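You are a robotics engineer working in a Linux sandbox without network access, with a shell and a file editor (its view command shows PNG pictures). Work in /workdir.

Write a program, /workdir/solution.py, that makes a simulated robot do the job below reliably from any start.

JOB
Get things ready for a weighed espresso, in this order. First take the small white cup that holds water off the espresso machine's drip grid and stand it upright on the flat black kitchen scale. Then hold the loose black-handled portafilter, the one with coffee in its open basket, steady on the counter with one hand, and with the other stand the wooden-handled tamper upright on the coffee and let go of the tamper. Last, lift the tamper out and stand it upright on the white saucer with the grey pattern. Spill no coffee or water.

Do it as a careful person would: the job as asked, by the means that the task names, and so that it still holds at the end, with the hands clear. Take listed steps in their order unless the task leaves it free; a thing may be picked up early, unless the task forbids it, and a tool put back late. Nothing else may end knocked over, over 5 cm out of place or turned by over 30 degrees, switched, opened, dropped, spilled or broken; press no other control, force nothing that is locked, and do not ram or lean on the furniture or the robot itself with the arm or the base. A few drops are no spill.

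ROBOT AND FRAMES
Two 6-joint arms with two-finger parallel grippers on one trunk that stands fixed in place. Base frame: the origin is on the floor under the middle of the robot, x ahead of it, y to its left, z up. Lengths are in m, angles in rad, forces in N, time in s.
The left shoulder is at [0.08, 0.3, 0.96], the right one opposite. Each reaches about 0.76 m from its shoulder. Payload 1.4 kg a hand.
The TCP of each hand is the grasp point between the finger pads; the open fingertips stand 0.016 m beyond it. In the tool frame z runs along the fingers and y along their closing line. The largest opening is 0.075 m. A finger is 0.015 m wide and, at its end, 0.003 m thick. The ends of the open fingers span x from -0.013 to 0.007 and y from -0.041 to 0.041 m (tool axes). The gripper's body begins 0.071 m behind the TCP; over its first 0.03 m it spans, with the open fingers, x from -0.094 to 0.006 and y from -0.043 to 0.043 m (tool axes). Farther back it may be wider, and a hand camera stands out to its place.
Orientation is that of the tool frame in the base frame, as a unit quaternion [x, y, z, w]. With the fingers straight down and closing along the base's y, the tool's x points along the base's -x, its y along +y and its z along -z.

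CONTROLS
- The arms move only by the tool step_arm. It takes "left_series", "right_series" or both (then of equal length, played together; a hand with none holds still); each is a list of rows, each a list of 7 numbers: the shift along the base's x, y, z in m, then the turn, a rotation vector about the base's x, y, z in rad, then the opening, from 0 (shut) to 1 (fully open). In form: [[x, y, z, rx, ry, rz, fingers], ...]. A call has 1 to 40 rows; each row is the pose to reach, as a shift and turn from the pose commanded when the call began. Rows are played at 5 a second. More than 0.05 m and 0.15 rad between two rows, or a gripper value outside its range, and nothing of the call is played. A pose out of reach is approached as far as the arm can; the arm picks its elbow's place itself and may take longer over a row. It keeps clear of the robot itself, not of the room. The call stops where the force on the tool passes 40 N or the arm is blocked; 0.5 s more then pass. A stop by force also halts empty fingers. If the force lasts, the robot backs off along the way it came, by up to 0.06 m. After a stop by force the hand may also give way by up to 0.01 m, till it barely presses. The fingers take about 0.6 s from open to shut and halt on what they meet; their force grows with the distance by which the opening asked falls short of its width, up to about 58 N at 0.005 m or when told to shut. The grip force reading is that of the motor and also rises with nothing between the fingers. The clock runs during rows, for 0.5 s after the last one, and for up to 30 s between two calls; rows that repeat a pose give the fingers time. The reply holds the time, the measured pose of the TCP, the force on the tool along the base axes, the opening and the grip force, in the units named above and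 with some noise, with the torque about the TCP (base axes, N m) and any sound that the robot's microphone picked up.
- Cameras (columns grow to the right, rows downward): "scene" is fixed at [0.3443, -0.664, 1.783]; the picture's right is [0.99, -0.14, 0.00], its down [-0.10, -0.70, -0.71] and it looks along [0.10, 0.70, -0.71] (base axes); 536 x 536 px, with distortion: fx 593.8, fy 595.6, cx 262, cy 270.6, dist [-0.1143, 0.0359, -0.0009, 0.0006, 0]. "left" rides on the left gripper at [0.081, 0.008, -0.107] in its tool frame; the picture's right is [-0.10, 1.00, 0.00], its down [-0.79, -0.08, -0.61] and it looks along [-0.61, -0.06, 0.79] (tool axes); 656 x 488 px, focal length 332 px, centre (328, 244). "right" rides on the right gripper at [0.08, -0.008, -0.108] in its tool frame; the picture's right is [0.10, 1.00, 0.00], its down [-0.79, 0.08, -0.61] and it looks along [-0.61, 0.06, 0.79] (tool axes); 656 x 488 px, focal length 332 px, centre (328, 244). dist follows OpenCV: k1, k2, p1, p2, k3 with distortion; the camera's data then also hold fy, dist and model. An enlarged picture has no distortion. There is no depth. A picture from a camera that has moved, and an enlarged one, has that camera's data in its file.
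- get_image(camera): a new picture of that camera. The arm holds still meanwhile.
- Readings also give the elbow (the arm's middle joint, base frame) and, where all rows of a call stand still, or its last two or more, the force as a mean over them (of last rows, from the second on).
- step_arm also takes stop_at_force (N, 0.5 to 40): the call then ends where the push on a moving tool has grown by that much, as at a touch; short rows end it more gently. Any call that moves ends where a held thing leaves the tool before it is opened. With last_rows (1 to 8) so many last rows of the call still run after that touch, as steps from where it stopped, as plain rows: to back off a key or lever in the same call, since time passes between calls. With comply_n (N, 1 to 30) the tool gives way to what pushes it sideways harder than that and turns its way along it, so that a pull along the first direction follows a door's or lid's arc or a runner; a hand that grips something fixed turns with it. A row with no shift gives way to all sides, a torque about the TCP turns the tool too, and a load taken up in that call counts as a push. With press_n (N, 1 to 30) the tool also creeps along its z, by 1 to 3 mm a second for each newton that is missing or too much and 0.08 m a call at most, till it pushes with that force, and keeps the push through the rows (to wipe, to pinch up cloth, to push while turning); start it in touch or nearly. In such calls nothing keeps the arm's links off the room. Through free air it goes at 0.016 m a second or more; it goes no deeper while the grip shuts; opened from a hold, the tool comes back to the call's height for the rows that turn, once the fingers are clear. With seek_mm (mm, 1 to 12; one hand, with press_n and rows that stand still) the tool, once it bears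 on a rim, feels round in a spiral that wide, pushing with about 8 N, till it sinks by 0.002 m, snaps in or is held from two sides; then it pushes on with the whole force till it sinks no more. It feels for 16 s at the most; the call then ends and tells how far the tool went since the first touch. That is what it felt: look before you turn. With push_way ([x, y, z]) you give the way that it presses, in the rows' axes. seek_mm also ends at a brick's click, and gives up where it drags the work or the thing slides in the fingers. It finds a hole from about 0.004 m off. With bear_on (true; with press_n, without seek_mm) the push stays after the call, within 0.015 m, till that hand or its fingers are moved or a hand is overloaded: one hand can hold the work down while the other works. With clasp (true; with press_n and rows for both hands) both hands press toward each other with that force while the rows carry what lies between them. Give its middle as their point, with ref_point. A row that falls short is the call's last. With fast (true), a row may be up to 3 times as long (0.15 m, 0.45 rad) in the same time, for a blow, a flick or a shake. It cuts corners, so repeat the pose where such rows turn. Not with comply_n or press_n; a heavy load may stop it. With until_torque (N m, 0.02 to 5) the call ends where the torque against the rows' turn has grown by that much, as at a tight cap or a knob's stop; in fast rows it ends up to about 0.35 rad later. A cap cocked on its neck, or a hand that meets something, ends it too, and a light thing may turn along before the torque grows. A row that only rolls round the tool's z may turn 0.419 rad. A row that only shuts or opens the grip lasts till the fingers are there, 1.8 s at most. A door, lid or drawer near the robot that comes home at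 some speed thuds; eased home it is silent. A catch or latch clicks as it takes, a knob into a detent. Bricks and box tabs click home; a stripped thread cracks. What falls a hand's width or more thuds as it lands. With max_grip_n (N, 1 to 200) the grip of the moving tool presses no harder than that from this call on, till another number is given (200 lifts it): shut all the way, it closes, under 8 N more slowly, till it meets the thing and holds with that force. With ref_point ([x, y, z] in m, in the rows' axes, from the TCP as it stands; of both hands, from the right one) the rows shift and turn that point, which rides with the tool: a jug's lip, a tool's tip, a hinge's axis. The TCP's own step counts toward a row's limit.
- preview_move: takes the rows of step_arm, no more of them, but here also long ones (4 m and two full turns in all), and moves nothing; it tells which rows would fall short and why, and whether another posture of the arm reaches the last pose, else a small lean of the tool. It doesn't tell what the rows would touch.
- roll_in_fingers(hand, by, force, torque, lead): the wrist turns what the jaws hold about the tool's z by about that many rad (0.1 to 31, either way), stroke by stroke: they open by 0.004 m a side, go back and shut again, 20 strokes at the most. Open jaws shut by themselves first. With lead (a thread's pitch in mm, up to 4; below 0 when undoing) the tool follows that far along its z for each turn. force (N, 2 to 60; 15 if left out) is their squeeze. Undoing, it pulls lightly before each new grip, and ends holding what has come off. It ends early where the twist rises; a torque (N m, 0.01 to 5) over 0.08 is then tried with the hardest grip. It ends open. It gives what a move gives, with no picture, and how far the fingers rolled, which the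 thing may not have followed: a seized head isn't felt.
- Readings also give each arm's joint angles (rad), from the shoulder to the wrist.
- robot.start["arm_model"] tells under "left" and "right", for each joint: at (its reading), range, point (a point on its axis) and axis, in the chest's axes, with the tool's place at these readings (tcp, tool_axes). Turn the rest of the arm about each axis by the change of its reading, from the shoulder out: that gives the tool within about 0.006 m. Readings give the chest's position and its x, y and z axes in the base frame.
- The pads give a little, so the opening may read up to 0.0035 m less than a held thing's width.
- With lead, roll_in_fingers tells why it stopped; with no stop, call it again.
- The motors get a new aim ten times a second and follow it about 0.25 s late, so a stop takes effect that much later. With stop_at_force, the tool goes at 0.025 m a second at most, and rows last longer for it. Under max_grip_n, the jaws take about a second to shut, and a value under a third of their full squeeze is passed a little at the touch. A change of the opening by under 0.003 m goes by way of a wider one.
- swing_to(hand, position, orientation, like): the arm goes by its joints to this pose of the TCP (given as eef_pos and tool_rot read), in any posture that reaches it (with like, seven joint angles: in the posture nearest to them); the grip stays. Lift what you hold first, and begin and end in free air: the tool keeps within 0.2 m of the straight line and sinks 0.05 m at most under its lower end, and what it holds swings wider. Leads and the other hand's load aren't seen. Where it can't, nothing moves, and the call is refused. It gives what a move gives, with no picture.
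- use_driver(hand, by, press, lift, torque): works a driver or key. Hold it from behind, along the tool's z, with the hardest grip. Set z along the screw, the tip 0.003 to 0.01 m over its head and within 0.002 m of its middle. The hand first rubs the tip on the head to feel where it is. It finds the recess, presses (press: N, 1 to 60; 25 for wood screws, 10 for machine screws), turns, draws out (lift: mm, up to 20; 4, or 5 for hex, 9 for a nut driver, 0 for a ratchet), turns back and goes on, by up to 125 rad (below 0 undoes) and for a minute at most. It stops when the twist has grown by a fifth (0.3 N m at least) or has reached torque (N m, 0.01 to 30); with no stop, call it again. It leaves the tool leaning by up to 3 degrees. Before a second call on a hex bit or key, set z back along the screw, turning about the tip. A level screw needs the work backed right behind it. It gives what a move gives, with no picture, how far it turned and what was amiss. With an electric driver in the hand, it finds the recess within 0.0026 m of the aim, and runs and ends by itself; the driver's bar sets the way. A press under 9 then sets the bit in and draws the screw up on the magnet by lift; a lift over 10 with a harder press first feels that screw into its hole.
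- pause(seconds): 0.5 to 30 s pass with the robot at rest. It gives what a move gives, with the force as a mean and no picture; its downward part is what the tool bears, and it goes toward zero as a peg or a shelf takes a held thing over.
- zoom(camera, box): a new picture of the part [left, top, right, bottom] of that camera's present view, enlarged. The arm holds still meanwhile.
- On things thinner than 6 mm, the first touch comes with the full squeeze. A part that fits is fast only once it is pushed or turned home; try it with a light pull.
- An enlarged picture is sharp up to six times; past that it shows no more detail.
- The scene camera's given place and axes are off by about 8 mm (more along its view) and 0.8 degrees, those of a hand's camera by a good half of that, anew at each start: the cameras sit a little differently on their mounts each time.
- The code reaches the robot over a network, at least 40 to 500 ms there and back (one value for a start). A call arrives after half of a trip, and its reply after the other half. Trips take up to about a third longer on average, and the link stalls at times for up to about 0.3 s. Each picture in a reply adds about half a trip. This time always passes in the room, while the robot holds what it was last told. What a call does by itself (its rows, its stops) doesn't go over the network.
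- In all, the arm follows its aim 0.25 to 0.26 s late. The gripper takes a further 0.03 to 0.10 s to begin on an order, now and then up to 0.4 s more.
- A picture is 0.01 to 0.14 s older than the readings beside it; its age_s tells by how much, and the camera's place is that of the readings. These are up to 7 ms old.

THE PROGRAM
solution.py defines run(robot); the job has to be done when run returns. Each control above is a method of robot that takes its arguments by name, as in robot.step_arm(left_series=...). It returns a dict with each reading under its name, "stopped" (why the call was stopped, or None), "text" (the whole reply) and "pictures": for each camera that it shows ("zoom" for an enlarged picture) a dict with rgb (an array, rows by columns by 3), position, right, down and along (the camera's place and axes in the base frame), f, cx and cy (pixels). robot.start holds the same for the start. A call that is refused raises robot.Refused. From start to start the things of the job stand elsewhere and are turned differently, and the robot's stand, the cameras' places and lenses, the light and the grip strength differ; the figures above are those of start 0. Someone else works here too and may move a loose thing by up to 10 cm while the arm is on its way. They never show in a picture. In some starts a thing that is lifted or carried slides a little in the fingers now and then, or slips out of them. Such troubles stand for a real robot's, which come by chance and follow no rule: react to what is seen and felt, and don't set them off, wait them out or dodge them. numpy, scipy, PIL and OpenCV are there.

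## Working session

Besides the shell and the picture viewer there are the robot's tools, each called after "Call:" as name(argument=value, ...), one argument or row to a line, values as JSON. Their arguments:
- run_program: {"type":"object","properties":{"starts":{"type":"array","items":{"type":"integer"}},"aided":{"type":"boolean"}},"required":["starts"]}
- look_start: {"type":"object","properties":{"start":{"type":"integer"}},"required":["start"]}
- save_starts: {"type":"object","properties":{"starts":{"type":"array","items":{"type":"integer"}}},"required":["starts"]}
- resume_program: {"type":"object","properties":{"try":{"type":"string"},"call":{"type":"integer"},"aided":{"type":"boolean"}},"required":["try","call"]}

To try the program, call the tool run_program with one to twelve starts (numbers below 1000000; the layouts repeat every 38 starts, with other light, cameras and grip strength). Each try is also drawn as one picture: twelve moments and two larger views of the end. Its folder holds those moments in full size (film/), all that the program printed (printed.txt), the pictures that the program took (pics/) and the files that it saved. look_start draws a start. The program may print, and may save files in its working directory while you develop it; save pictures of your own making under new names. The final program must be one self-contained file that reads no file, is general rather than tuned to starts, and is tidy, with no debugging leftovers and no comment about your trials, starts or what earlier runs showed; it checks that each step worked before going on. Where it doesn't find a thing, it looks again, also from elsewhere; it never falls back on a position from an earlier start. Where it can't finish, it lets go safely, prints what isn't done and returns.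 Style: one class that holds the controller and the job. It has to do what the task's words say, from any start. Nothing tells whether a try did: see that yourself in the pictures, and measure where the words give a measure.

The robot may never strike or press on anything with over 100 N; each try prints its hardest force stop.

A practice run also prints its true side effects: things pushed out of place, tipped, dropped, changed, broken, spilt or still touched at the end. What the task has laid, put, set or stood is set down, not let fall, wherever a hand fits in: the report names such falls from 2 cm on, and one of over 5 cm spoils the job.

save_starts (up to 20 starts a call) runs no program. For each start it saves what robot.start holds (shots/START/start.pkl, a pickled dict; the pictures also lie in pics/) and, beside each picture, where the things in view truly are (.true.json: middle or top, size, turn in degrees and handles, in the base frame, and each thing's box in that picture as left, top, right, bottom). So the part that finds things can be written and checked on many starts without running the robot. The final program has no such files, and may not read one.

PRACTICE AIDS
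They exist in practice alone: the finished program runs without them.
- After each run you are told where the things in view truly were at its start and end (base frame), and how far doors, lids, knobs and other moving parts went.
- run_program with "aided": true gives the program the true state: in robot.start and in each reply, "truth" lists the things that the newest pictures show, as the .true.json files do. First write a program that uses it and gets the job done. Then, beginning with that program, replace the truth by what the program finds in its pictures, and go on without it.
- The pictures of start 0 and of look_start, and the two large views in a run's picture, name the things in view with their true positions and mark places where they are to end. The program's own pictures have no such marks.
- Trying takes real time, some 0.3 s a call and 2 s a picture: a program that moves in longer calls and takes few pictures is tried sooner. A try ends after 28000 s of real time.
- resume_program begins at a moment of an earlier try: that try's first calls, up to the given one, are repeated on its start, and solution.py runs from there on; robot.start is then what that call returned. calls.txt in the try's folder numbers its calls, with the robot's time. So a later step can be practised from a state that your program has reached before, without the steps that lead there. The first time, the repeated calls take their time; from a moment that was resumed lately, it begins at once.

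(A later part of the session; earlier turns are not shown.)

```bash
cd /workdir/dev; wc -l *.py; cat job.py
```

```text
  403 core.py
   84 debug.py
    4 ed.py
  147 geo.py
  529 job.py
   31 kin.py
   56 lib.py
    8 main_aided.py
   38 mock.py
   17 offline.py
   14 ortho.py
   11 rec.py
  227 see.py
   58 things.py
   10 truth.py
  121 vis.py
 1758 total
from core import *
from contextlib import suppress
from itertools import product

PITCHES, SWINGS = np.arange(-10, 76, 2.5) * DEG, np.arange(-75, 76, 15) * DEG
LOOKOUTS = (0, 60), (0, 30), (.45, 35), (.45, 60), (-.4, 60), (-.3, 35)
ENOUGH, AMPLE = .012, .025
SEATS = {'scale': vec(.018, 0, .018), 'saucer': vec(0, 0, .005), 'portafilter': vec(0, 0, -.009)}


def handle_grips():
    """Poses of the tool on the portafilter's handle, in its frame, and what speaks against each."""
    far, slant, lean, flip = grid((.075, .09, .105, .12), np.arange(-40, 41, 20) * DEG, np.arange(40, 141, 10) * DEG, (1, -1))
    along = unit(vec(1, 0, -.227))
    y = turn(slant[:, None] * along) @ Y
    z = along * np.cos(lean)[:, None] + np.cross(y, along) * np.sin(lean)[:, None]
    rots = np.stack([np.cross(y, z) * flip[:, None], y * flip[:, None], z], -1)
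    return vec(far, 0, -.0152 - .227 * far) - rots @ THINGS['portafilter'].seat, rots, .007 * abs(slant)


def leaning(merit):
    """The merit of each pitch where the cup may be set down with the hand pitched up to two steps more."""
    return np.max([np.roll(merit, -steps, -1) - .003 * steps for steps in range(3)], 0)


def jointly(a, b):
    """The merit of two moves with one grip: mostly that of the worse one."""
    return np.minimum(a, b) + .1 * (a + b)


class Job(Core):

    # Planning

    def room(self, hand, places, rots, shifts, **options):
        """The least clearance over some shifts of each pose, as far as it matters."""
        gaps = np.full(places[..., 0].size, AMPLE)
        for shift in shifts:
            keep = gaps > -.01
            gaps[keep] = np.minimum(gaps[keep], self.clearance(hand, (places + shift).reshape(-1, 3)[keep], rots.reshape(-1, 3, 3)[keep], **options))
        return gaps.reshape(places.shape[:-1])

    def way_up(self, name, rots):
        back, up = THINGS[name].lift
        return up * Z - back * heading(bearing(rots[..., 2]))

    def grips(self, hand, name, feet, skip=(), more=()):
        """For a turned thing standing at each of some places: the tool's poses and their merit by place, yaw and pitch."""
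        model = THINGS[name]
        rots = aim(bearing(feet - vec(.06, .3 * SIDE[hand], 0))[..., None, None] + SWINGS[:, None], PITCHES)
        places = feet[..., None, None, :] + model.grip * Z - rots @ model.seat
        held, self.held[hand] = self.held[hand], None
        gaps = self.room(hand, places, rots, [0, -.05 * rots[..., 2], self.way_up(name, rots)], skip=[name, *skip], more=more, width=OPENING, alone=True)
        self.held[hand] = held
        return places, rots, gaps - .001 * abs(SWINGS)[:, None] - .002 * abs(PITCHES - .9)

    def grips_now(self, hand, name):
        """The same for the place where the thing stands, with the other hand if that is holding something."""
        place, rot = self.pose(name)
        places, rots, merits = self.grips(hand, name, place, more=self.spheres(OTHER[hand]) if self.opening[OTHER[hand]] < 1 else ())
        if name == 'cup':
            ear = np.arccos(heading(bearing(rots[..., 2])) @ rot[:, 0]) / DEG
            merits = np.minimum(merits, np.interp(ear, (50, 100, 130, 155), (AMPLE, ENOUGH + .003, .003, AMPLE)))
        return places, rots, merits

    def spheres(self, hand):
        return [(centre, None, None, radius + .012) for centre, radius in zip(*self.body(hand))]

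    def free_spots(self, name):
        """Places on the counter and on the front of the drip grid where a turned thing can stand with room round it."""
        machine = self.pose('machine')[0]
        spots = vec(*grid(machine[0] + np.arange(-.425, -.2, .035), np.arange(-.7, .7, .05)), COUNTER)
        spots = spots[np.min([distance(solid, spots + .012 * Z) for solid in self.solids([name])], 0) > .06]
        if name == 'cup':
            spots = np.r_[spots, machine + vec(-.057, np.arange(.14, .23, .02), .1)]
        return spots

    def plan_leg(self, name, ends, more=()):
        """The next carry toward a goal: the hand, the merit of each pitch at the carry's end, and that end or None for the goal.

        ends gives for each hand the merit of each pitch at the goal; more is what will stand in the way of the last carry."""
        here = self.pose(name)[0]
        starts = {hand: self.grips_now(hand, name)[2].max(0) for hand in SIDE if self.opening[hand] == 1}
        options = [(np.minimum(self.grips(hand, name, here, more=more)[2].max(0), ends[hand]), hand, None) for hand in ends if hand in starts]
        if max([np.minimum(end, starts[hand]).max() for end, hand, _ in options], default=0) < ENOUGH:
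            spots = self.free_spots(name)
            onward = np.max([np.minimum(self.grips(hand, name, spots, more=more)[2], ends[hand]).max((1, 2)) for hand in ends], 0)
            for spot, rest in zip(spots[onward > 0], onward[onward > 0]):
                for hand in starts:
                    if starts[hand].max() > -.01:
                        options.append((np.minimum(self.grips(hand, name, spot)[2].max(0), rest), hand, spot))

        def worth(end, hand, spot):
            return jointly(starts[hand], end).max() - (0 if spot is None else .006 + .02 * norm(spot - here))

        best = max(options, key=lambda option: worth(*option), default=None)
        if not best or np.minimum(starts[best[1]], best[0]).max() < -.008:
            raise Trouble(f'no hand can take the {name} where it has to go')
        self.log('plan', name, *best[1:], '%.4f' % np.minimum(starts[best[1]], best[0]).max(), 'pitch %d' % (PITCHES[jointly(starts[best[1]], best[0]).argmax()] / DEG))
        return best[1], best[0], best[2]

    def handle_room(self, hand, place, rot, skip=(), more=()):
        """The tool's poses on the handle of the portafilter at a pose, and their merit."""
        places, rots, flaws = handle_grips()
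        places, rots = place + places @ rot.T, rot @ rots
        more = [*posed(THINGS['portafilter'].solids[:1], place, rot), *more]
        return places, rots, self.room(hand, places, rots, [0, -.05 * rots[..., 2]], skip=['portafilter', *skip], more=more, width=OPENING, alone=True) - flaws

    def plan_hold(self, place, rot):
        """The best way to hold the portafilter at a pose and bring the tamper in with the other hand."""
        plans, own = [SimpleNamespace(merit=-1)], posed(THINGS['portafilter'].solids, place, rot)
        for hand, other in OTHER.items():
            places, rots, merits = self.handle_room(hand, place, rot, ['tamper'], [rod(place, place + .12 * Z, .03)])
            if merits.max() < 0:
                continue
            tables = [self.grips(other, 'tamper', foot, ['portafilter'], own) for foot in (place + SEATS['portafilter'], self.pose('tamper')[0])]
            bodies = [balls(other, inverse(other, tcp[merit > 0], axes[merit > 0])[0], OPENING) for tcp, axes, merit in tables]
            for i in np.argsort(-merits)[:20]:
                centres, radii = balls(hand, inverse(hand, places[i], rots[i])[0], .04)
                tamp, pick = [np.minimum(merit, merits[i]) for _, _, merit in tables]
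                for merit, (_, _, alone), (theirs, sizes) in zip((tamp, pick), tables, bodies):
                    gaps = (norm(theirs[:, :, None] - centres) - radii - sizes[:, None]).min((1, 2), initial=1)
                    merit[alone > 0] = np.minimum(merit[alone > 0], gaps - .012)
                tamp[:, PITCHES < .6] = -1
                plans.append(SimpleNamespace(merit=max(np.minimum(tamp.max(0), pick.max(0)).max(), tamp.max() - .009), hand=hand, grip=i,
                                             ends={other: tamp.max(0)}, body=[(c, None, None, r + .012) for c, r in zip(centres, radii)]))
        return max(plans, key=lambda plan: plan.merit)

    def plan_shift(self, poses):
        """For each of some poses of the portafilter: the merit of the best carry there, its hand and its grip."""
        place, rot = self.pose('portafilter')
        grips, axes, flaws = handle_grips()
        shifts = [(-1, None, None)] * len(poses)
        for hand in SIDE:
            first = self.handle_room(hand, place, rot)[2] - .1 * (grips[:, 0] - .075)
            for k, pose in enumerate(poses if first.max() > 0 else []):
                merit = np.minimum(first, self.handle_room(hand, *pose)[2])
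                shifts[k] = max(shifts[k], (merit.max(), hand, merit.argmax()), key=lambda shift: shift[0])
        return shifts

    def plan_turn(self):
        """A pose of the portafilter at which both hands have room, with the hand and the grip that bring it there."""
        place, rot = self.pose('portafilter')
        x, y, yaw = grid(np.arange(.38, .53, .035), np.arange(-.2, .21, .04), np.array([-150, -120, -90, -65, 65, 90, 120, 150, 180]) * DEG)
        places, rots = vec(x, y, place[2]), turn(yaw[:, None] * Z)
        points = places[:, None] + skin(THINGS['portafilter'].solids) @ np.swapaxes(rots, 1, 2)
        free = np.min([distance(solid, points).min(1) for solid in self.solids(['portafilter'])], 0) > .025
        free &= points[..., 0].min(1) > self.pose('machine')[0][0] + COUNTER_FRONT + .015
        costs = .02 * norm(places - place) + .002 * norm(rotvec(rots @ rot.T))
        order = [k for k in np.argsort(costs) if free[k]]
        best, tried = (-1,), 0
        for k in order:
            if tried > 25 or best[0] > AMPLE - .004 - costs[k]:
                break
            merit, hand, grip = self.plan_shift([(places[k], rots[k])])[0]
            if merit > 0 and merit - costs[k] > best[0]:
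                hold = self.plan_hold(places[k], rots[k]).merit
                tried += hold > 0
                if hold > 0 and min(merit + .004, hold) - costs[k] > best[0]:
                    best = min(merit + .004, hold) - costs[k], hand, grip, places[k], rots[k], merit, hold
        if best[0] == -1:
            raise Trouble('there is no place for the portafilter where both hands have room')
        self.log('turn', best[1], 'grip', best[2], 'to', best[3], '%d' % (bearing(best[4][:, 0]) / DEG), 'shift %.3f hold %.3f' % best[5:], tried)
        return best[1:5]

    # Looking round

    def see(self, camera, *names):
        view = self.view(camera)
        return [self.look(view, name) for name in names]

    def confirm(self, name, *cameras):
        """Makes sure of a thing's place with the first camera that shows it; if none does, searches round about."""
        views = []
        for camera in cameras:
            views.append(self.view(camera))
            if self.look(views[-1], name):
                return
        if not any(self.look(view, name, True) for view in views):
            raise Trouble(f'the {name} is not to be seen')

    def survey(self):
        """Finds every thing, looking from further places while one is missing."""
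        missing = list(THINGS)
        for yaw, pitch in LOOKOUTS:
            for hand in SIDE:
                self.park(hand, -yaw * SIDE[hand], pitch * DEG)
            views = [self.view(camera) for camera in CAMERAS]
            for wide in False, True:
                for view, name in product(views, THINGS):
                    if name not in self.belief:
                        seen = (name == 'machine' or 'machine' in self.belief) and (wide or (name == 'cup') == (view.camera in SIDE)) and self.find(view, name)
                    else:
                        seen = (name in missing or not wide and name != 'machine') and self.look(view, name, wide)
                    if seen and name in missing:
                        missing.remove(name)
            if not missing:
                return
        raise Trouble(f'the {missing[0]} is not to be found')

    # Taking hold and letting go

    def stand_off(self, hand, place, rot):
        """A pose short of the given one from which the hand's camera sees what lies there, past any load."""
        if self.held[hand]:
            ahead = heading(bearing(rot[:, 1]) - np.pi / 2)
            side = np.cross(Z, ahead) * np.sign(np.cross(Z, ahead) @ (self.pose(hand)[0] - place) + 1e-9)
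            steps = np.array([(.05, .06), (.05, -.06), (.08, .04), (.08, -.04), (.08, 0), (.04, 0), (0, 0)]) @ [-ahead, side]
        else:
            steps = np.array([(.1, .03), (.08, .03), (.08, 0), (.06, .02), (.05, 0)]) @ [-rot[:, 2], Z]
        gaps = self.clearance(hand, place + steps, np.broadcast_to(rot, (len(steps), 3, 3)))
        return place + steps[np.minimum(gaps, ENOUGH).argmax()], rot

    def take(self, hand, name, options):
        """Closes in on a thing, looking as it goes, and grips it. options() gives the tool's poses at the thing and their merit."""
        model, grip = THINGS[name], None
        for looks in range(5):
            places, rots, merits = options()
            grip = grip if looks and merits[grip] > merits.max() - .003 else np.unravel_index(merits.argmax(), merits.shape)
            self.log('take', name, hand, grip, '%.4f' % merits[grip])
            if merits[grip] < -.01 or looks == 4:
                raise Trouble(f'the {hand} hand has no room to take the {name}')
            goal = self.stand_off(hand, places[grip], rots[grip])
            if looks and stride(self.pose(hand), goal) < .045:
                break
            self.travel(hand, *goal)
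            self.confirm(name, hand, 'scene')
        if self.pose(name)[0][2] > COUNTER + .09:
            self.see(hand, 'machine')
        for back in .06, .03, 0, 0, 0:
            before = self.pose(name)[0]
            self.move(hand, places[grip] - back * rots[grip][:, 2], rots[grip], within=.002 + back / 20)
            found = self.see(hand, name)[0]
            if not found and back > .05 or norm(self.pose(name)[0] - before) > .025:
                raise Trouble(f'the {name} is not where it was')
            places, rots, _ = options()
            miss = (places[grip] - self.pose(hand)[0]) @ rots[grip]
            self.log('miss', miss * 1e3)
            if not back and (not found or (abs(miss) < (.004, .002, .004)).all()):
                break
        self.fingers(hand, 0, model.force)
        self.doubt(name, .002, .002, .001, .02, .02, .05)
        self.show('taken')
        if not self.gripping(hand, name):
            raise Trouble(f'the {hand} hand missed the {name}')

    def gripping(self, hand, name):
        return THINGS[name].width[0] < self.width(hand) < THINGS[name].width[1]

    def lift(self, hand, name):
        self.held[hand], self.origin = name, self.pose(name)
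        place, rot = self.pose(hand)
        self.move(hand, place + self.way_up(name, rot), pace=.005, within=.004)
        self.mind(hand)
        self.show('lifted')

    def mind(self, hand, *marks):
        """Checks that a hand still has its load, and how it sits there now."""
        if not self.gripping(hand, self.held[hand]):
            raise Trouble(f'the {self.held[hand]} has slipped')
        return self.see(hand, self.held[hand], *marks)

    def pick(self, hand, name, end):
        def options():
            places, rots, merits = self.grips_now(hand, name)
            return places, rots, jointly(merits, end)
        self.take(hand, name, options)
        self.lift(hand, name)

    def touch_down(self, hand, height):
        """Lowers the load by about a height and on, till what is under it takes its weight and the hand sinks no more."""
        for _ in range(12):
            way, (tcp, rot) = np.clip(height, .003, .03) + .005, self.pose(hand)
            self.follow(hand, [(tcp, rot), (tcp - way * Z, rot)], .003, bear=False)
            gone = tcp[2] - self.pose(hand)[0][2]
            height -= gone
            self.show('down %.4f of %.4f' % (gone, way))
            if gone < way - .003:
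                return

    def let_go(self, hand, height=None):
        """Opens a hand, whose load then stands at that height, and draws it back."""
        name, self.held[hand] = self.held[hand], None
        self.fingers(hand, OPENING)
        if name:
            self.doubt(name, .003, .003, .003, .03, .03, .05)
        tcp, rot = self.pose(hand)
        self.move(hand, tcp - .055 * rot[:, 2], within=.006)
        if name:
            self.confirm(name, hand, 'scene')
        self.show('stood')

    # Carrying

    def carrying(self, hand, place, yaw, lean=0):
        """The tool's pose that brings the thing it holds to a place, level, with its closing line at that yaw."""
        (tcp, rot), (foot, axes) = self.pose(hand), self.pose(self.held[hand])
        change = turn(np.cross(axes[:, 2], Z))
        change = turn(lean * heading(yaw)) @ turn((yaw - bearing(change @ rot[:, 1])) * Z) @ change
        return place + change @ (tcp - foot), change @ rot

    def carry(self, hand, goal):
        """Carries a load to the pose goal(), stopping now and then to see how it sits."""
        for _ in range(8):
            chain, rest = self.way(hand, goal()), .2
            for k, (a, b) in enumerate(zip(chain, chain[1:])):
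                if stride(a, b) > rest + .03:
                    chain = chain[:k + 1] + [*zip(*between(a, b, [max(rest, 0) / stride(a, b)]))]
                    break
                rest -= stride(a, b)
            self.follow(hand, chain, .014)
            self.mind(hand)
            if stride(self.pose(hand), goal()) < .025:
                return
        raise Trouble(f'the {self.held[hand]} does not get there')

    def set_ways(self, hand, targets):
        """For each of some places: the merit of standing the held thing there, and the yaw and lean that this takes."""
        name = self.held[hand]
        pitch = abs(PITCHES + np.arcsin(self.pose(hand)[1][:, 2] @ self.pose(name)[1][:, 2])).argmin()
        _, rots, merits = self.grips(hand, name, targets, more=self.spheres(OTHER[hand]) if self.opening[OTHER[hand]] < 1 else ())
        merits = merits[..., pitch:pitch + (4 if name == 'cup' else 1)]
        merits = merits - .003 * np.arange(merits.shape[-1])
        best = [np.unravel_index(merit.argmax(), merit.shape) for merit in merits]
        return merits.max((1, 2)), [(bearing(rot[swing, 0, :, 1]), PITCHES[steps] - PITCHES[0]) for rot, (swing, steps) in zip(rots, best)]

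    def bring(self, hand, target, height, support=None, lean=0):
        """Carries a turned thing to above target(), looking at its support on the way. Gives the yaw and lean at which it goes down."""
        for _ in range(3):
            planned = target()
            (merit,), (way,) = self.set_ways(hand, planned[None])
            way = way[0], way[1] + lean
            self.log('bring', np.array(way) / DEG, '%.4f' % merit)
            if merit < -.008:
                break
            if support:
                self.carry(hand, lambda: self.stand_off(hand, *self.carrying(hand, planned + height * Z, *way)))
                self.confirm(support, hand, 'scene', OTHER[hand])
            if norm(target() - planned) < .025:
                self.carry(hand, lambda: self.carrying(hand, target() + height * Z, *way))
                return way
        raise Trouble(f'the {hand} hand has no room to set the {self.held[hand]} down')

    def lower(self, hand, target, way, *marks):
        """Sets the load down at target() and lets go."""
        for _ in range(3):
            self.move(hand, *self.carrying(hand, target() + .009 * Z, *way), pace=.005, within=.0025)
            self.mind(hand, *marks)
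            miss = self.pose(self.held[hand])[0] - target()
            if norm(miss[:2]) < .004:
                break
        self.touch_down(hand, miss[2])
        self.let_go(hand, target()[2])

    def stand(self, hand, spot):
        self.lower(hand, lambda: spot, self.bring(hand, lambda: spot, .02))

    def on(self, support):
        place, rot = self.pose(support)
        return place + rot @ SEATS[support]

    def relocate(self, name, support):
        """Stands a turned thing on its support, by way of other places where one grip doesn't serve."""
        for _ in range(4):
            if norm(self.pose(name)[0] - self.on(support)) < (.02 if name == 'cup' else .012):
                return
            ends = {hand: self.grips(hand, name, self.on(support))[2].max(0) for hand in SIDE}
            hand, end, spot = self.plan_leg(name, {hand: leaning(merit) for hand, merit in ends.items()} if name == 'cup' else ends)
            if self.opening[OTHER[hand]] == 1:
                self.park(OTHER[hand])
            self.pick(hand, name, end)
            if self.opening[OTHER[hand]] < 1:
                self.let_go(OTHER[hand])
                self.park(OTHER[hand])
            if spot is None:
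                self.lower(hand, lambda: self.on(support), self.bring(hand, lambda: self.on(support), .025, support), support)
            else:
                self.stand(hand, spot)
        raise Trouble(f'the {name} does not stand on the {support}')

    # The portafilter

    def grasp_handle(self, hand, grip):
        def options():
            places, rots, merits = self.handle_room(hand, *self.pose('portafilter'))
            if norm(self.pose('portafilter')[0] - planned) > .03:
                raise Trouble('the portafilter is not where it was')
            return places[[grip]], rots[[grip]], merits[[grip]]
        planned = self.pose('portafilter')[0]
        self.park(OTHER[hand])
        self.take(hand, 'portafilter', options)

    def lay(self, hand, place, rot):
        """Carries the portafilter to a pose, as level as it lay, and sets it down."""
        def goal(height):
            (tcp, axes), (middle, frame) = self.pose(hand), self.pose('portafilter')
            change = turn((bearing(rot[:, 0]) - bearing(self.origin[1][:, 0])) * Z) @ self.origin[1] @ frame.T
            return place + height * Z + change @ (tcp - middle), change @ axes
        self.carry(hand, lambda: goal(.02))
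        self.move(hand, *goal(.008), pace=.005)
        self.mind(hand)
        self.touch_down(hand, self.pose('portafilter')[0][2] - place[2])
        self.let_go(hand, place[2])

    def shift(self, hand, grip, place, rot):
        self.grasp_handle(hand, grip)
        self.home = self.home or self.pose('portafilter')
        self.lift(hand, 'portafilter')
        self.lay(hand, place, rot)

    def tamp(self):
        plan = self.plan_hold(*self.pose('portafilter'))
        self.log('hold %.3f' % plan.merit)
        if plan.merit < .007:
            self.shift(*self.plan_turn())
            plan = self.plan_hold(*self.pose('portafilter'))
        if plan.merit < 0:
            raise Trouble('both hands have no room at the portafilter')
        self.log('hold %.3f' % plan.merit, plan.hand, plan.grip)
        for _ in range(3):
            hand, end, spot = self.plan_leg('tamper', plan.ends, plan.body)
            if spot is None:
                break
            self.park(OTHER[hand])
            self.pick(hand, 'tamper', end)
            self.stand(hand, spot)
        else:
            raise Trouble('the tamper stands in the way')
        self.grasp_handle(plan.hand, plan.grip)
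        self.pick(hand, 'tamper', end)
        self.insert(hand, self.bring(hand, lambda: self.on('portafilter'), .036, 'portafilter', -10 * DEG)[0])
        self.let_go(hand, self.on('portafilter')[2])
        if not self.seated():
            raise Trouble('the tamper does not stand on the coffee')

    def seated(self):
        """Whether the tamper stands upright in the basket, well below its rim."""
        (foot, axes), (middle, frame) = self.pose('tamper'), self.pose('portafilter')
        self.log('REL', (foot - middle) * 1e3, (self.true('tamper')[0] - self.true('portafilter')[0]) * 1e3 if self.tap.T else '')
        return norm((foot - middle)[:2]) < .006 and (foot - middle)[2] < -.005 and axes[:, 2] @ frame[:, 2] > np.cos(6 * DEG)

    def insert(self, hand, yaw):
        """Dips the near edge of the tamper's base into the basket, draws it against the wall and lets it down level."""
        def over(ahead, height, lean):
            return self.carrying(hand, self.pose('portafilter')[0] + ahead * heading(yaw - np.pi / 2) + height * Z, yaw, lean * DEG)

        for _ in range(4):
            for height in .015, .01, .01, .01, .01:
                self.move(hand, *over(.005, height, -10), pace=.005, within=.002)
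                seen = all(self.mind(hand, 'portafilter'))
                self.seated()
                miss = self.pose(hand)[0] - over(.005, .01, -10)[0]
                if seen and norm(miss[:2]) < .0025 and miss[2] < .004:
                    break
            self.follow(hand, [self.pose(hand), over(.005, -.002, -10), over(-.004, -.005, -10), over(-.003, -.011, 0), over(0, -.011, 0)], .0025)
            self.show('in')
            self.touch_down(hand, 0)
            if all(self.mind(hand, 'portafilter')) and self.seated():
                return
            self.move(hand, self.pose(hand)[0] + .02 * Z, pace=.004)
        raise Trouble('the tamper does not go into the basket')

    def put_back(self):
        if not self.home or norm(self.pose('portafilter')[0] - self.home[0]) < .03 and self.pose('portafilter')[1][:, 0] @ self.home[1][:, 0] > .96:
            return
        nudges = [(0, 0, 0), *product((-.015, .015), (-.015, .015), (-.15, .15))]
        poses = [(self.home[0] + (x, y, 0), turn(yaw * Z) @ self.home[1]) for x, y, yaw in nudges]
        shifts = self.plan_shift(poses)
        k = np.argmax([merit + .006 * (k == 0) for k, (merit, _, _) in enumerate(shifts)])
        self.log('back', k, shifts[k])
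        if shifts[k][0] < -.005:
            raise Trouble('no hand can put the portafilter back')
        self.shift(*shifts[k][1:], *poses[k])

    # The job

    def surface(self, name):
        """The height at which a thing comes to stand where it is."""
        place = self.pose(name)[0]
        for support, height in ('machine', .1), ('scale', .018), ('saucer', .005), ('portafilter', -.009):
            if support != name and distance(posed(THINGS[support].solids, *self.pose(support))[0], np.r_[place[:2], COUNTER + .01]) < 0:
                return self.pose(support)[0][2] + height
        return COUNTER + THINGS[name].height * (name == 'portafilter')

    def put_down(self, hand):
        """Sets a load down at a good place near by."""
        name = self.held[hand]
        if name == 'portafilter':
            return self.lay(hand, *self.origin)
        spots = self.free_spots(name)
        merits = np.minimum(self.set_ways(hand, spots)[0], ENOUGH) - .03 * norm(spots - self.pose(name)[0])
        self.stand(hand, spots[merits.argmax()])

    def free_hands(self):
        for hand in sorted(SIDE, key=lambda hand: not self.held[hand]):
            if self.held[hand] and self.gripping(hand, self.held[hand]):
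                with suppress(Trouble):
                    self.put_down(hand)
            name = self.held[hand]
            if name and self.gripping(hand, name):
                self.touch_down(hand, self.pose(name)[0][2] - self.surface(name))
            if self.opening[hand] < 1:
                with suppress(Trouble):
                    self.let_go(hand, name and self.surface(name))

    def work(self):
        self.home = None
        steps = [('standing the cup on the scale', lambda: self.relocate('cup', 'scale')),
                 ('standing the tamper on the coffee', self.tamp),
                 ('standing the tamper on the saucer', lambda: self.relocate('tamper', 'saucer')),
                 ('putting the portafilter back', self.put_back)]
        failures, lost = 0, True
        while steps and failures < 4:
            try:
                if lost:
                    self.free_hands()
                    self.survey()
                steps[0][1]()
                steps, failures, lost = steps[1:], 0, False
            except (Trouble, self.robot.Refused) as trouble:
                print(f'Trouble with {steps[0][0]}: {trouble}.')
                self.log('TROUBLE', trouble)
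                failures, lost = failures + 1, True
        self.free_hands()
        for hand in SIDE:
            with suppress(Trouble):
                self.park(hand)
        for what, _ in steps:
            print(f'Not done: {what}.')
```

```bash
cd /workdir/dev; cat core.py
```

```text
from things import *
from scipy.sparse.csgraph import dijkstra

CAMERAS = ('scene', 'left', 'right')
FINGER = np.array([(6.5, 23.2, -52.7), (6.5, 21.7, -48), (6.5, 15.7, -33.6), (6.5, 11.5, -23.6), (6.5, 7.7, -14.9),
                   (6.5, 5.6, -5.2), (6.5, 4, 5), (6.5, 2, 14.8), (3, 0, 14.7), (-4.4, 0, 13.3), (-8.9, 0, 8.7),
                   (-16, 0, .9), (-25.3, 0, -13.1), (-33.5, 0, -26.1)]) / 1000


def between(a, b, t):
    """The poses at the fractions t of the straight way from pose a to pose b."""
    t = np.asarray(t)[:, None]
    return a[0] + (b[0] - a[0]) * t, turn(rotvec(b[1] @ a[1].T) * t) @ a[1]


def stride(a, b):
    """The length of the way between two poses, a radian counting as 0.2 m."""
    return max(norm(b[0] - a[0]), .2 * norm(rotvec(b[1] @ a[1].T)))


def posed(solids, place, rot):
    return [(place + rot @ centre, rot @ axes, half, radius) for centre, axes, half, radius in solids]


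def skin(solids):
    """Points spread over the mantles of rods."""
    ring = heading(np.arange(8) * np.pi / 4)
    return np.concatenate([centre + (ring * radius + z * Z) @ axes.T for centre, axes, half, radius in solids
                           for z in np.linspace(-half[2], half[2], 2 + int(half[2] / .025))])


class Trouble(Exception):
    """A step didn't work."""


class Core:
    def __init__(self, robot):
        self.robot, self.read = robot, dict(robot.start)
        self.rng = np.random.default_rng(0)
        self.opening = dict.fromkeys(SIDE, 1.)
        self.lag = {hand: np.zeros(6) for hand in SIDE}
        self.held, self.weight = dict.fromkeys(SIDE), dict.fromkeys(SIDE, 0)
        self.slot = {name: slice(6 * i, 6 * i + 6) for i, name in enumerate([*CAMERAS, *THINGS])}
        self.belief, self.cov = {}, np.zeros((6 * len(self.slot),) * 2)
        self.mount = {}
        self.restart('scene', np.zeros(3), np.eye(3), vec(.009, .009, .009, .014, .014, .014))
        for hand in SIDE:
            self.restart(hand, np.zeros(3), np.eye(3), vec(.008, .008, .008, .045, .045, .03))
            view, (tcp, rot) = make_view(robot.start['pictures'][hand]), self.reading(hand)
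            self.mount[hand] = SimpleNamespace(eye=(view.eye - tcp) @ rot, axes=view.axes @ rot, shift=np.zeros(3), quality=0)
            self.view(hand, robot.start['pictures'][hand])

    # What is known: each camera's error and each thing's pose, six numbers each, in one Kalman filter.

    def restart(self, name, place, rot, spread):
        at = self.slot[name]
        self.belief[name], self.cov[at], self.cov[:, at] = (place, rot), 0, 0
        self.cov[at, at] = np.diag(spread ** 2)

    def reading(self, hand):
        return np.array(self.read[hand + '_eef_pos']), Rotation.from_quat(self.read[hand + '_tool_rot']).as_matrix()

    def width(self, hand):
        return self.read[hand + '_gripper_width']

    def pose(self, name):
        """The place and axes of a hand's tool or of a thing."""
        place, rot = self.belief[name]
        if name in SIDE:
            tcp, axes = self.reading(name)
            return tcp + place, rot @ axes
        return place, rot

    def sensitivity(self, view, name):
        """How the pose at which a view shows a thing depends on the state."""
        slopes = np.zeros((6, len(self.cov)))
        slopes[:, self.slot[name]] = np.eye(6)
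        slopes[:, self.slot[view.camera]] = -np.eye(6)
        slopes[:3, self.slot[view.camera]][:, 3:] = np.cross(np.eye(3), self.pose(name)[0] - view.pivot)
        return slopes

    def learn(self, view, name, found):
        place, rot = self.pose(name)
        ray = found.place - view.eye
        noise = found.cov + np.diag(vec(.0003, .0003, .0003, .02, .02, .02) ** 2)
        noise[:3, :3] += np.outer(ray, ray) * .008 ** 2 + np.eye(3) * (ray @ ray) * .003 ** 2
        slopes = self.sensitivity(view, name)
        gain = self.cov @ slopes.T @ np.linalg.inv(slopes @ self.cov @ slopes.T + noise)
        steps = gain @ np.r_[found.place - place, rotvec(found.rot @ rot.T)]
        for key, (place, rot) in self.belief.items():
            step = steps[self.slot[key]]
            self.belief[key] = place + step[:3], turn(step[3:]) @ rot
        self.cov -= gain @ slopes @ self.cov
        self.cov = (self.cov + self.cov.T) / 2
        self.correct(view)

    # Seeing

    def view(self, camera, picture=None):
        view = make_view(picture or self.robot.get_image(camera=camera)['pictures'][camera])
        view.camera, view.given = camera, (view.eye, view.axes, view.eye)
        if camera in SIDE:
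            mount, eye, rot = self.mount[camera], view.eye, view.axes.T @ self.mount[camera].axes
            view.eye, view.axes = mount.eye + mount.shift, mount.axes
            if mount.quality < .8 and self.opening[camera] == 1:
                self.calibrate(view)
            finger = np.r_[FINGER, [(-.05, 0, -.06), (.0065, .026, -.072)]] + Y * self.width(camera) / 2
            palm = np.array([(.007, .07, -.062), (.007, -.07, -.062), (-.03, -.07, -.1), (-.03, .07, -.1)])
            for part in finger, finger * (1, -1, 1), palm:
                cv2.fillPoly(view.free, [np.rint(project(view, part)).astype(np.int32)], 0)
            view.free = cv2.erode(view.free, np.ones((9, 9)))
            view.given = eye + rot @ mount.shift, view.axes @ rot.T, eye - rot @ mount.eye
        self.correct(view)
        return view

    def correct(self, view):
        eye, axes, pivot = view.given
        shift, rot = self.belief[view.camera]
        view.pivot = pivot + shift
        view.eye, view.axes = view.pivot + rot @ (eye - pivot), axes @ rot.T

    def calibrate(self, view):
        """Finds how a hand's camera sits on its mount, from the outline of the open fingers."""
        mount = self.mount[view.camera]
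        line = FINGER + Y * self.width(view.camera) / 2
        points = (line[:-1, None] + np.diff(line, axis=0)[:, None] * np.arange(.125, 1, .25)[:, None]).reshape(-1, 3)
        outs = unit(np.cross(points - mount.eye, np.repeat(np.diff(line, axis=0), 4, 0)))
        points, outs = np.r_[points, points * (1, -1, 1)], np.r_[outs, outs * (1, -1, 1)]
        view.eye, fixed = mount.eye, vec(.005, .005, .005, 1e-5, 1e-5, 1e-5)
        for step in align(view, points, outs, np.zeros(3), np.diag(fixed ** 2), self.rng):
            found = fit(view, lambda place, rot: (points + place, outs, 1), step[:3], np.eye(3), fixed)
            if found.quality > mount.quality:
                mount.shift, mount.quality = -found.place, found.quality
        view.eye = mount.eye + mount.shift

    def hidden(self, view, points, name):
        """Which points of a thing the arms or other things hide."""
        way = view.eye - points
        length, way = norm(way), unit(way)
        rays = points[:, None] + way[:, None] * np.minimum(np.geomspace(.006, .6, 32), length[:, None] - .02)[..., None]
        hidden = np.any([(distance(solid, rays) < 0).any(1) for solid in [self.counter(), *self.solids([name], False)]], 0)
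        for hand in set(SIDE) - {view.camera}:
            centres, radii = self.body(hand)
            along = np.clip(((centres - points[:, None]) * way[:, None]).sum(-1), 0, length[:, None])
            hidden |= (norm(points[:, None] + way[:, None] * along[..., None] - centres) < radii).any(1)
        return hidden

    def edges(self, view, name):
        def edges(place, rot):
            points, outs = outline(THINGS[name], (view.eye - place) @ rot, max(.4 * THINGS[name].gap, 2 * norm(view.eye - place) / view.focus[0]))
            points, outs = place + points @ rot.T, outs @ rot.T
            seen = (sample(view.free, project(view, points)) > .99) & ~self.hidden(view, points, name)
            return points[seen], outs[seen], seen.mean()
        return edges

    def match(self, view, name, place, rot, cov):
        """The best fit of a thing's model near a pose, or None. Its merit falls with its distance from that pose."""
        edges, matches = self.edges(view, name), []
        points, outs, share = edges(place, rot)
        for step in align(view, points, outs, place, cov, self.rng) if len(points) > 15 else []:
            found = fit(view, edges, place + step[:3], turn(step[3:]) @ rot, 2 * np.sqrt(np.diag(cov)))
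            if found and found.share > .6 * share:
                step = np.r_[found.place - place, rotvec(found.rot @ rot.T)]
                found.quality += THINGS[name].credit
                found.merit = found.quality - .008 * step @ np.linalg.solve(cov + found.cov, step)
                matches.append(found)
        best = max(matches, key=lambda found: found.merit, default=None)
        self.note(view, name, matches, best)
        return best

    def detect(self, view, name, centre, span):
        """The best match of a thing's colours and edges within span of centre (x, y, z, yaw), or None."""
        model, best = THINGS[name], None
        gap = model.gap * np.clip(norm(centre[:3] - view.eye) / .4, .6, 1)
        tilt = np.sqrt(np.diag(self.cov)[self.slot[view.camera]][3:5].max()) + .01
        for place, score in search(view, model.probes, centre, span, gap, self.rng):
            ray = place[:3] - view.eye
            cov = np.diag(vec(.005, .005, .005, tilt, tilt, model.twist) ** 2)
            cov[:3, :3] += np.outer(ray, ray) * min(.05, norm(span[:3]) / norm(ray) / 2) ** 2 * (view.camera in SIDE)
            found = score > .2 and self.match(view, name, place[:3], turn(place[3] * Z), cov)
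            if found and found.quality > .7 + .08 * (name == 'cup' and view.camera == 'scene') and score > .25 * found.share > .08:
                found.merit += .4 * score
                best = max(best or found, found, key=lambda found: found.merit)
                if found.merit > 1.1:
                    break
        return best

    def note(self, *a):
        pass

    def look(self, view, name, about=False):
        """Looks for a thing where it should be, and if asked round about. Tells whether it was found; None if that place is out of sight."""
        place, rot = self.pose(name)
        slopes = self.sensitivity(view, name)
        cov = slopes @ self.cov @ slopes.T + np.diag(vec(.002, .002, .002, .015, .015, .03) ** 2)
        sight = self.edges(view, name)(place, rot)[2] / THINGS[name].share
        if sight < (.3 if np.trace(cov[:3, :3]) < .008 ** 2 else 1):
            return None
        found = self.match(view, name, place, rot, cov * 1.5)
        if not found or found.quality < .8:
            if sight < 1:
                return None
            loose = vec(.008, .008, .008, .15, .15, .15) if name in self.held.values() else vec(.01, .01, .003, .02, .02, THINGS[name].twist * 2)
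            wider = self.match(view, name, place, rot, cov * 1.5 + np.diag(loose ** 2))
            if wider and (not found or wider.quality > found.quality + .08):
                found = wider
        if about and (not found or found.quality < .7):
            span = np.r_[3 * np.sqrt(np.diag(cov))[:3] + (.1, .1, 0), THINGS[name].swing]
            found = self.detect(view, name, np.r_[place, bearing(rot[:, 0])], span) or found
        if not found or found.quality < .62:
            return False
        miss = np.r_[found.place - place, rotvec(found.rot @ rot.T)]
        if miss @ np.linalg.solve(cov + found.cov, miss) > 16:
            if found.quality < .7 or name == 'machine' and view.camera in SIDE:
                return False
            self.log('   MOVED', name, miss)
            self.doubt(name, *2 * miss * (1 if name in self.held.values() else vec(1, 1, 0, 0, 0, 1)))
        self.learn(view, name, found)
        return True

    def find(self, view, name):
        """Searches a view for a thing whose place is unknown, in the part of the room where it belongs."""
        model = THINGS[name]
        x, y, dx, dy = model.haunt
        centre = vec(x, y, model.height) + (COUNTER * Z if name == 'machine' else self.pose('machine')[0])
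        found = self.detect(view, name, np.r_[centre, 0], vec(dx, dy, .02 * (view.camera in SIDE), model.swing))
        if found:
            self.put(name, np.r_[found.place[:2], COUNTER + model.height], found.rot, .1)
            self.learn(view, name, found)
        return bool(found)

    def doubt(self, name, *spread):
        self.cov[self.slot[name], self.slot[name]] += np.diag(np.square(spread))

    def put(self, name, place, rot, spread):
        """Starts the estimate of a standing thing afresh."""
        self.restart(name, place, turn(bearing(rot[:, 0]) * Z), vec(spread, spread, *THINGS[name].rest, spread * 10))

    # Reach and room

    def joints(self, hand, place, rot):
        """The joint readings that bring the tool to a pose, and the reach to spare."""
        shift, error = self.belief[hand]
        return inverse(hand, place - shift, error.T @ rot)

    def body(self, hand):
        return balls(hand, inverse(hand, *self.pose(hand))[0], self.width(hand))

    def solids(self, skip=(), room=True):
        solids = [solid for name in THINGS if name in self.belief and name not in skip
                  for solid in posed(THINGS[name].solids, *self.pose(name))]
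        if room:
            solids += [block((-.15, -.42, .8), (.13, .42, .91)), rod((-.1, 0, .9), (-.1, 0, 2), .03)]
            solids += posed(ROOM, *self.pose('machine')) if 'machine' in self.belief else []
        return solids

    def clearance(self, hand, places, rots, skip=(), width=None, more=(), alone=False):
        """The least gap that the arm and its load keep at each pose; the end of the arm's reach counts as a wall."""
        held = self.held[hand]
        spare = self.joints(hand, places, rots)[1]
        reached = spare > -.012
        places, rots = places[reached], rots[reached]
        centres, radii = balls(hand, inverse(hand, places, rots)[0], self.width(hand) if width is None else width)
        low = np.where(np.arange(len(radii)) < FINGERS, .012, 0)
        if held:
            tcp, rot = self.pose(hand)
            load = (skin(posed(THINGS[held].solids, *self.pose(held))) - tcp) @ rot
            centres = np.concatenate([centres, places[:, None] + load @ np.swapaxes(rots, 1, 2)], 1)
            radii, low, skip = np.r_[radii, np.zeros(len(load))], np.r_[low, np.full(len(load), .014)], [*skip, held]
        gaps = np.minimum(spare[reached], (distance(self.counter(), centres) - radii + low).min(1, initial=1))
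        solids = self.solids(skip) + list(more)
        if not alone:
            solids += [(centre, None, None, radius + .01) for centre, radius in zip(*self.body(OTHER[hand]))]
        box = centres.min((0, 1), initial=9), centres.max((0, 1), initial=-9)
        for solid in solids:
            size = solid[3] + (0 if solid[2] is None else norm(solid[2]))
            if norm(solid[0] - np.clip(solid[0], *box)) < size + .1:
                apart = norm(centres - solid[0]) - size if solid[2] is None else distance(solid, centres)
                gaps = np.minimum(gaps, (apart - radii).min(1))
        spare[reached] = gaps
        return spare

    def counter(self):
        front = self.pose('machine')[0][0] + COUNTER_FRONT if 'machine' in self.belief else .25
        return block((front, -3, .3), (2, 3, COUNTER))

    def route(self, hand, goal, skip=()):
        """A chain of poses that leads clear of everything to a goal, or None."""
        start, count = self.pose(hand), 150
        places, rots = between(start, goal, self.rng.uniform(0, 1, count))
        wide = self.rng.uniform(.1, 1, (count, 1))
        shifts = self.rng.normal((-.03, 0, .05), (.1, .08, .07), (count, 3)) * wide
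        if self.held[hand]:
            shifts[:, 2] *= self.rng.uniform(0, 1, count)
        else:
            rots = turn(rots[..., 1] * self.rng.normal(0, .4, (count, 1)) * wide) @ rots
        places, rots = places + shifts, turn(Z * self.rng.normal(0, .5, (count, 1)) * wide) @ rots
        exits = [(place + step, rot) for place, rot in (start, goal) for step in (-.06 * rot[:, 2], .05 * Z)]
        places, rots = map(np.array, zip(start, goal, *exits, *zip(places, rots)))
        gaps = self.clearance(hand, places, rots, skip)
        if gaps[1] < -.006:
            return None
        need = min(.01, gaps[1] - .003)
        keep = np.r_[True, True, gaps[2:] > .015]
        nodes, gaps = list(zip(places[keep], rots[keep])), gaps[keep]

        def toll(gap):
            return 1 + 6 * np.clip(1 - gap / .035, 0, 1) ** 2

        cosine = (np.einsum('aij,bij->ab', rots[keep], rots[keep]) - 1) / 2
        lengths = np.maximum(norm(places[keep][:, None] - places[keep]), .2 * np.arccos(np.clip(cosine, -1, 1)))
        costs, checked = lengths + .04, set()
        while len(checked) < 400:
            total, before = dijkstra(costs, indices=0, return_predecessors=True)
            if np.isinf(total[1]):
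                break
            chain = [1]
            while chain[0]:
                chain.insert(0, before[chain[0]])
            fresh = set(zip(chain, chain[1:])) - checked
            if not fresh:
                return [nodes[i] for i in chain]
            for a, b in fresh:
                t = np.linspace(0, 1, int(lengths[a, b] / .012) + 3)
                along = self.clearance(hand, *between(nodes[a], nodes[b], t), skip)
                bound = np.minimum(need, gaps[0] - .003 + .1 * t * lengths[a, b]) if a == 0 else need
                costs[a, b] = lengths[a, b] * toll(along).mean() + .04 if (along >= bound).all() else np.inf
            checked |= fresh
        return None

    # Moving

    def send(self, hand, rows, **options):
        """One call of step_arm; what the hand carries goes along, and both grow less certain."""
        joints, (tcp, rot) = np.array(self.read[hand + '_joint angles']), self.pose(hand)
        reply = self.robot.step_arm(**{hand + '_series': np.asarray(rows, float).tolist()}, **options)
        self.read.update(reply)
        if reply['stopped']:
            self.lag[hand], self.weight[hand] = np.zeros(6), 0
        at, drift = self.slot[hand], vec(.004, .004, .004, .01, .01, .01) ** 2
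        travel = min(2, abs(self.read[hand + '_joint angles'] - joints).sum())
        noise = np.zeros((len(self.cov), 6))
        noise[at] = np.diag(drift * travel * (np.diag(self.cov[at, at]) < drift * 5)) ** .5
        if self.held[hand]:
            load, (place, axes) = self.slot[self.held[hand]], self.pose(self.held[hand])
            change = self.pose(hand)[1] @ rot.T
            self.belief[self.held[hand]] = self.pose(hand)[0] + change @ (place - tcp), change @ axes
            slopes = np.eye(len(self.cov))
            slopes[load, load] = np.kron(np.eye(2), change)
            slopes[load, at] = np.eye(6) - slopes[load, load]
            self.cov, noise[load] = slopes @ self.cov @ slopes.T, noise[at]
            self.doubt(self.held[hand], .001, .001, .001, .015, .015, .015)
        self.cov += noise @ noise.T
        return reply['stopped']

    def follow(self, hand, chain, pace, bear=True):
        """Plays a chain of poses, each joint led by its play and by its sag under the load that the hand is to bear."""
        marks = np.cumsum([0] + [stride(a, b) + 1e-9 for a, b in zip(chain, chain[1:])])
        count = int(marks[-1] / pace * 1.25) + 1
        speed = np.minimum(np.minimum(np.arange(count) + 1, count - np.arange(count)), max(1, min(4, count / 5)))
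        ways = np.cumsum(speed) / speed.sum() * marks[-1]
        legs = np.clip(np.searchsorted(marks, ways) - 1, 0, len(chain) - 2)
        poses = [between(chain[i], chain[i + 1], [(way - marks[i]) / (marks[i + 1] - marks[i])]) for i, way in zip(legs, ways)]
        q = inverse(hand, *self.reading(hand))[0]
        targets = eased(np.r_[[q], self.joints(hand, *map(np.concatenate, zip(*poses)))[0]])
        weight = THINGS[self.held[hand]].weight if self.held[hand] and bear else 0
        for part in np.array_split(targets, len(targets) // 34 + 1):
            tcp, rot, _ = forward(hand, q + self.lag[hand] + sag(hand, q, self.weight[hand]))
            rows = []
            for target in [*part] + [part[-1]] * (1 + int(abs(weight - self.weight[hand]) / .9)):
                going = abs(target - q) > .0008
                self.lag[hand], q = np.where(going, np.sign(target - q) * PLAY, self.lag[hand]), np.where(going, target, q)
                self.weight[hand] += np.clip(weight - self.weight[hand], -.9, .9)
                place, axes, _ = forward(hand, q + self.lag[hand] + sag(hand, q, self.weight[hand]))
                rows.append([*(place - tcp), *rotvec(axes @ rot.T), self.opening[hand]])
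            if self.send(hand, rows):
                raise Trouble(f'the {hand} arm was {self.read["stopped"]}')

    def move(self, hand, place, rot=None, pace=.008, within=.003):
        """Goes straight to a pose and takes up what the soft joints leave."""
        goal = place, self.pose(hand)[1] if rot is None else rot
        for tries in range(4):
            tcp, rot = self.pose(hand)
            if stride((place + (tcp - place) * (1, 1, .6), rot), goal) < within * (1 + tries / 3):
                break
            self.follow(hand, [(tcp, rot), goal], pace)

    def way(self, hand, goal, skip=()):
        chain = self.route(hand, goal, skip) or self.route(hand, goal, skip)
        if not chain:
            raise Trouble(f'the {hand} arm finds no clear way')
        return chain

    def travel(self, hand, place, rot):
        if stride(self.pose(hand), (place, rot)) > .015:
            self.follow(hand, self.way(hand, (place, rot)), .022)

    def fingers(self, hand, width, force=200):
        self.opening[hand] = width / OPENING
        self.send(hand, [[0] * 6 + [self.opening[hand]]] * (6 if force < 200 else 2), max_grip_n=force)

    def park(self, hand, yaw=0, pitch=60 * DEG):
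        self.travel(hand, vec(.06, .3 * SIDE[hand], 1.13) + .25 * heading(yaw), aim(yaw, pitch))
```

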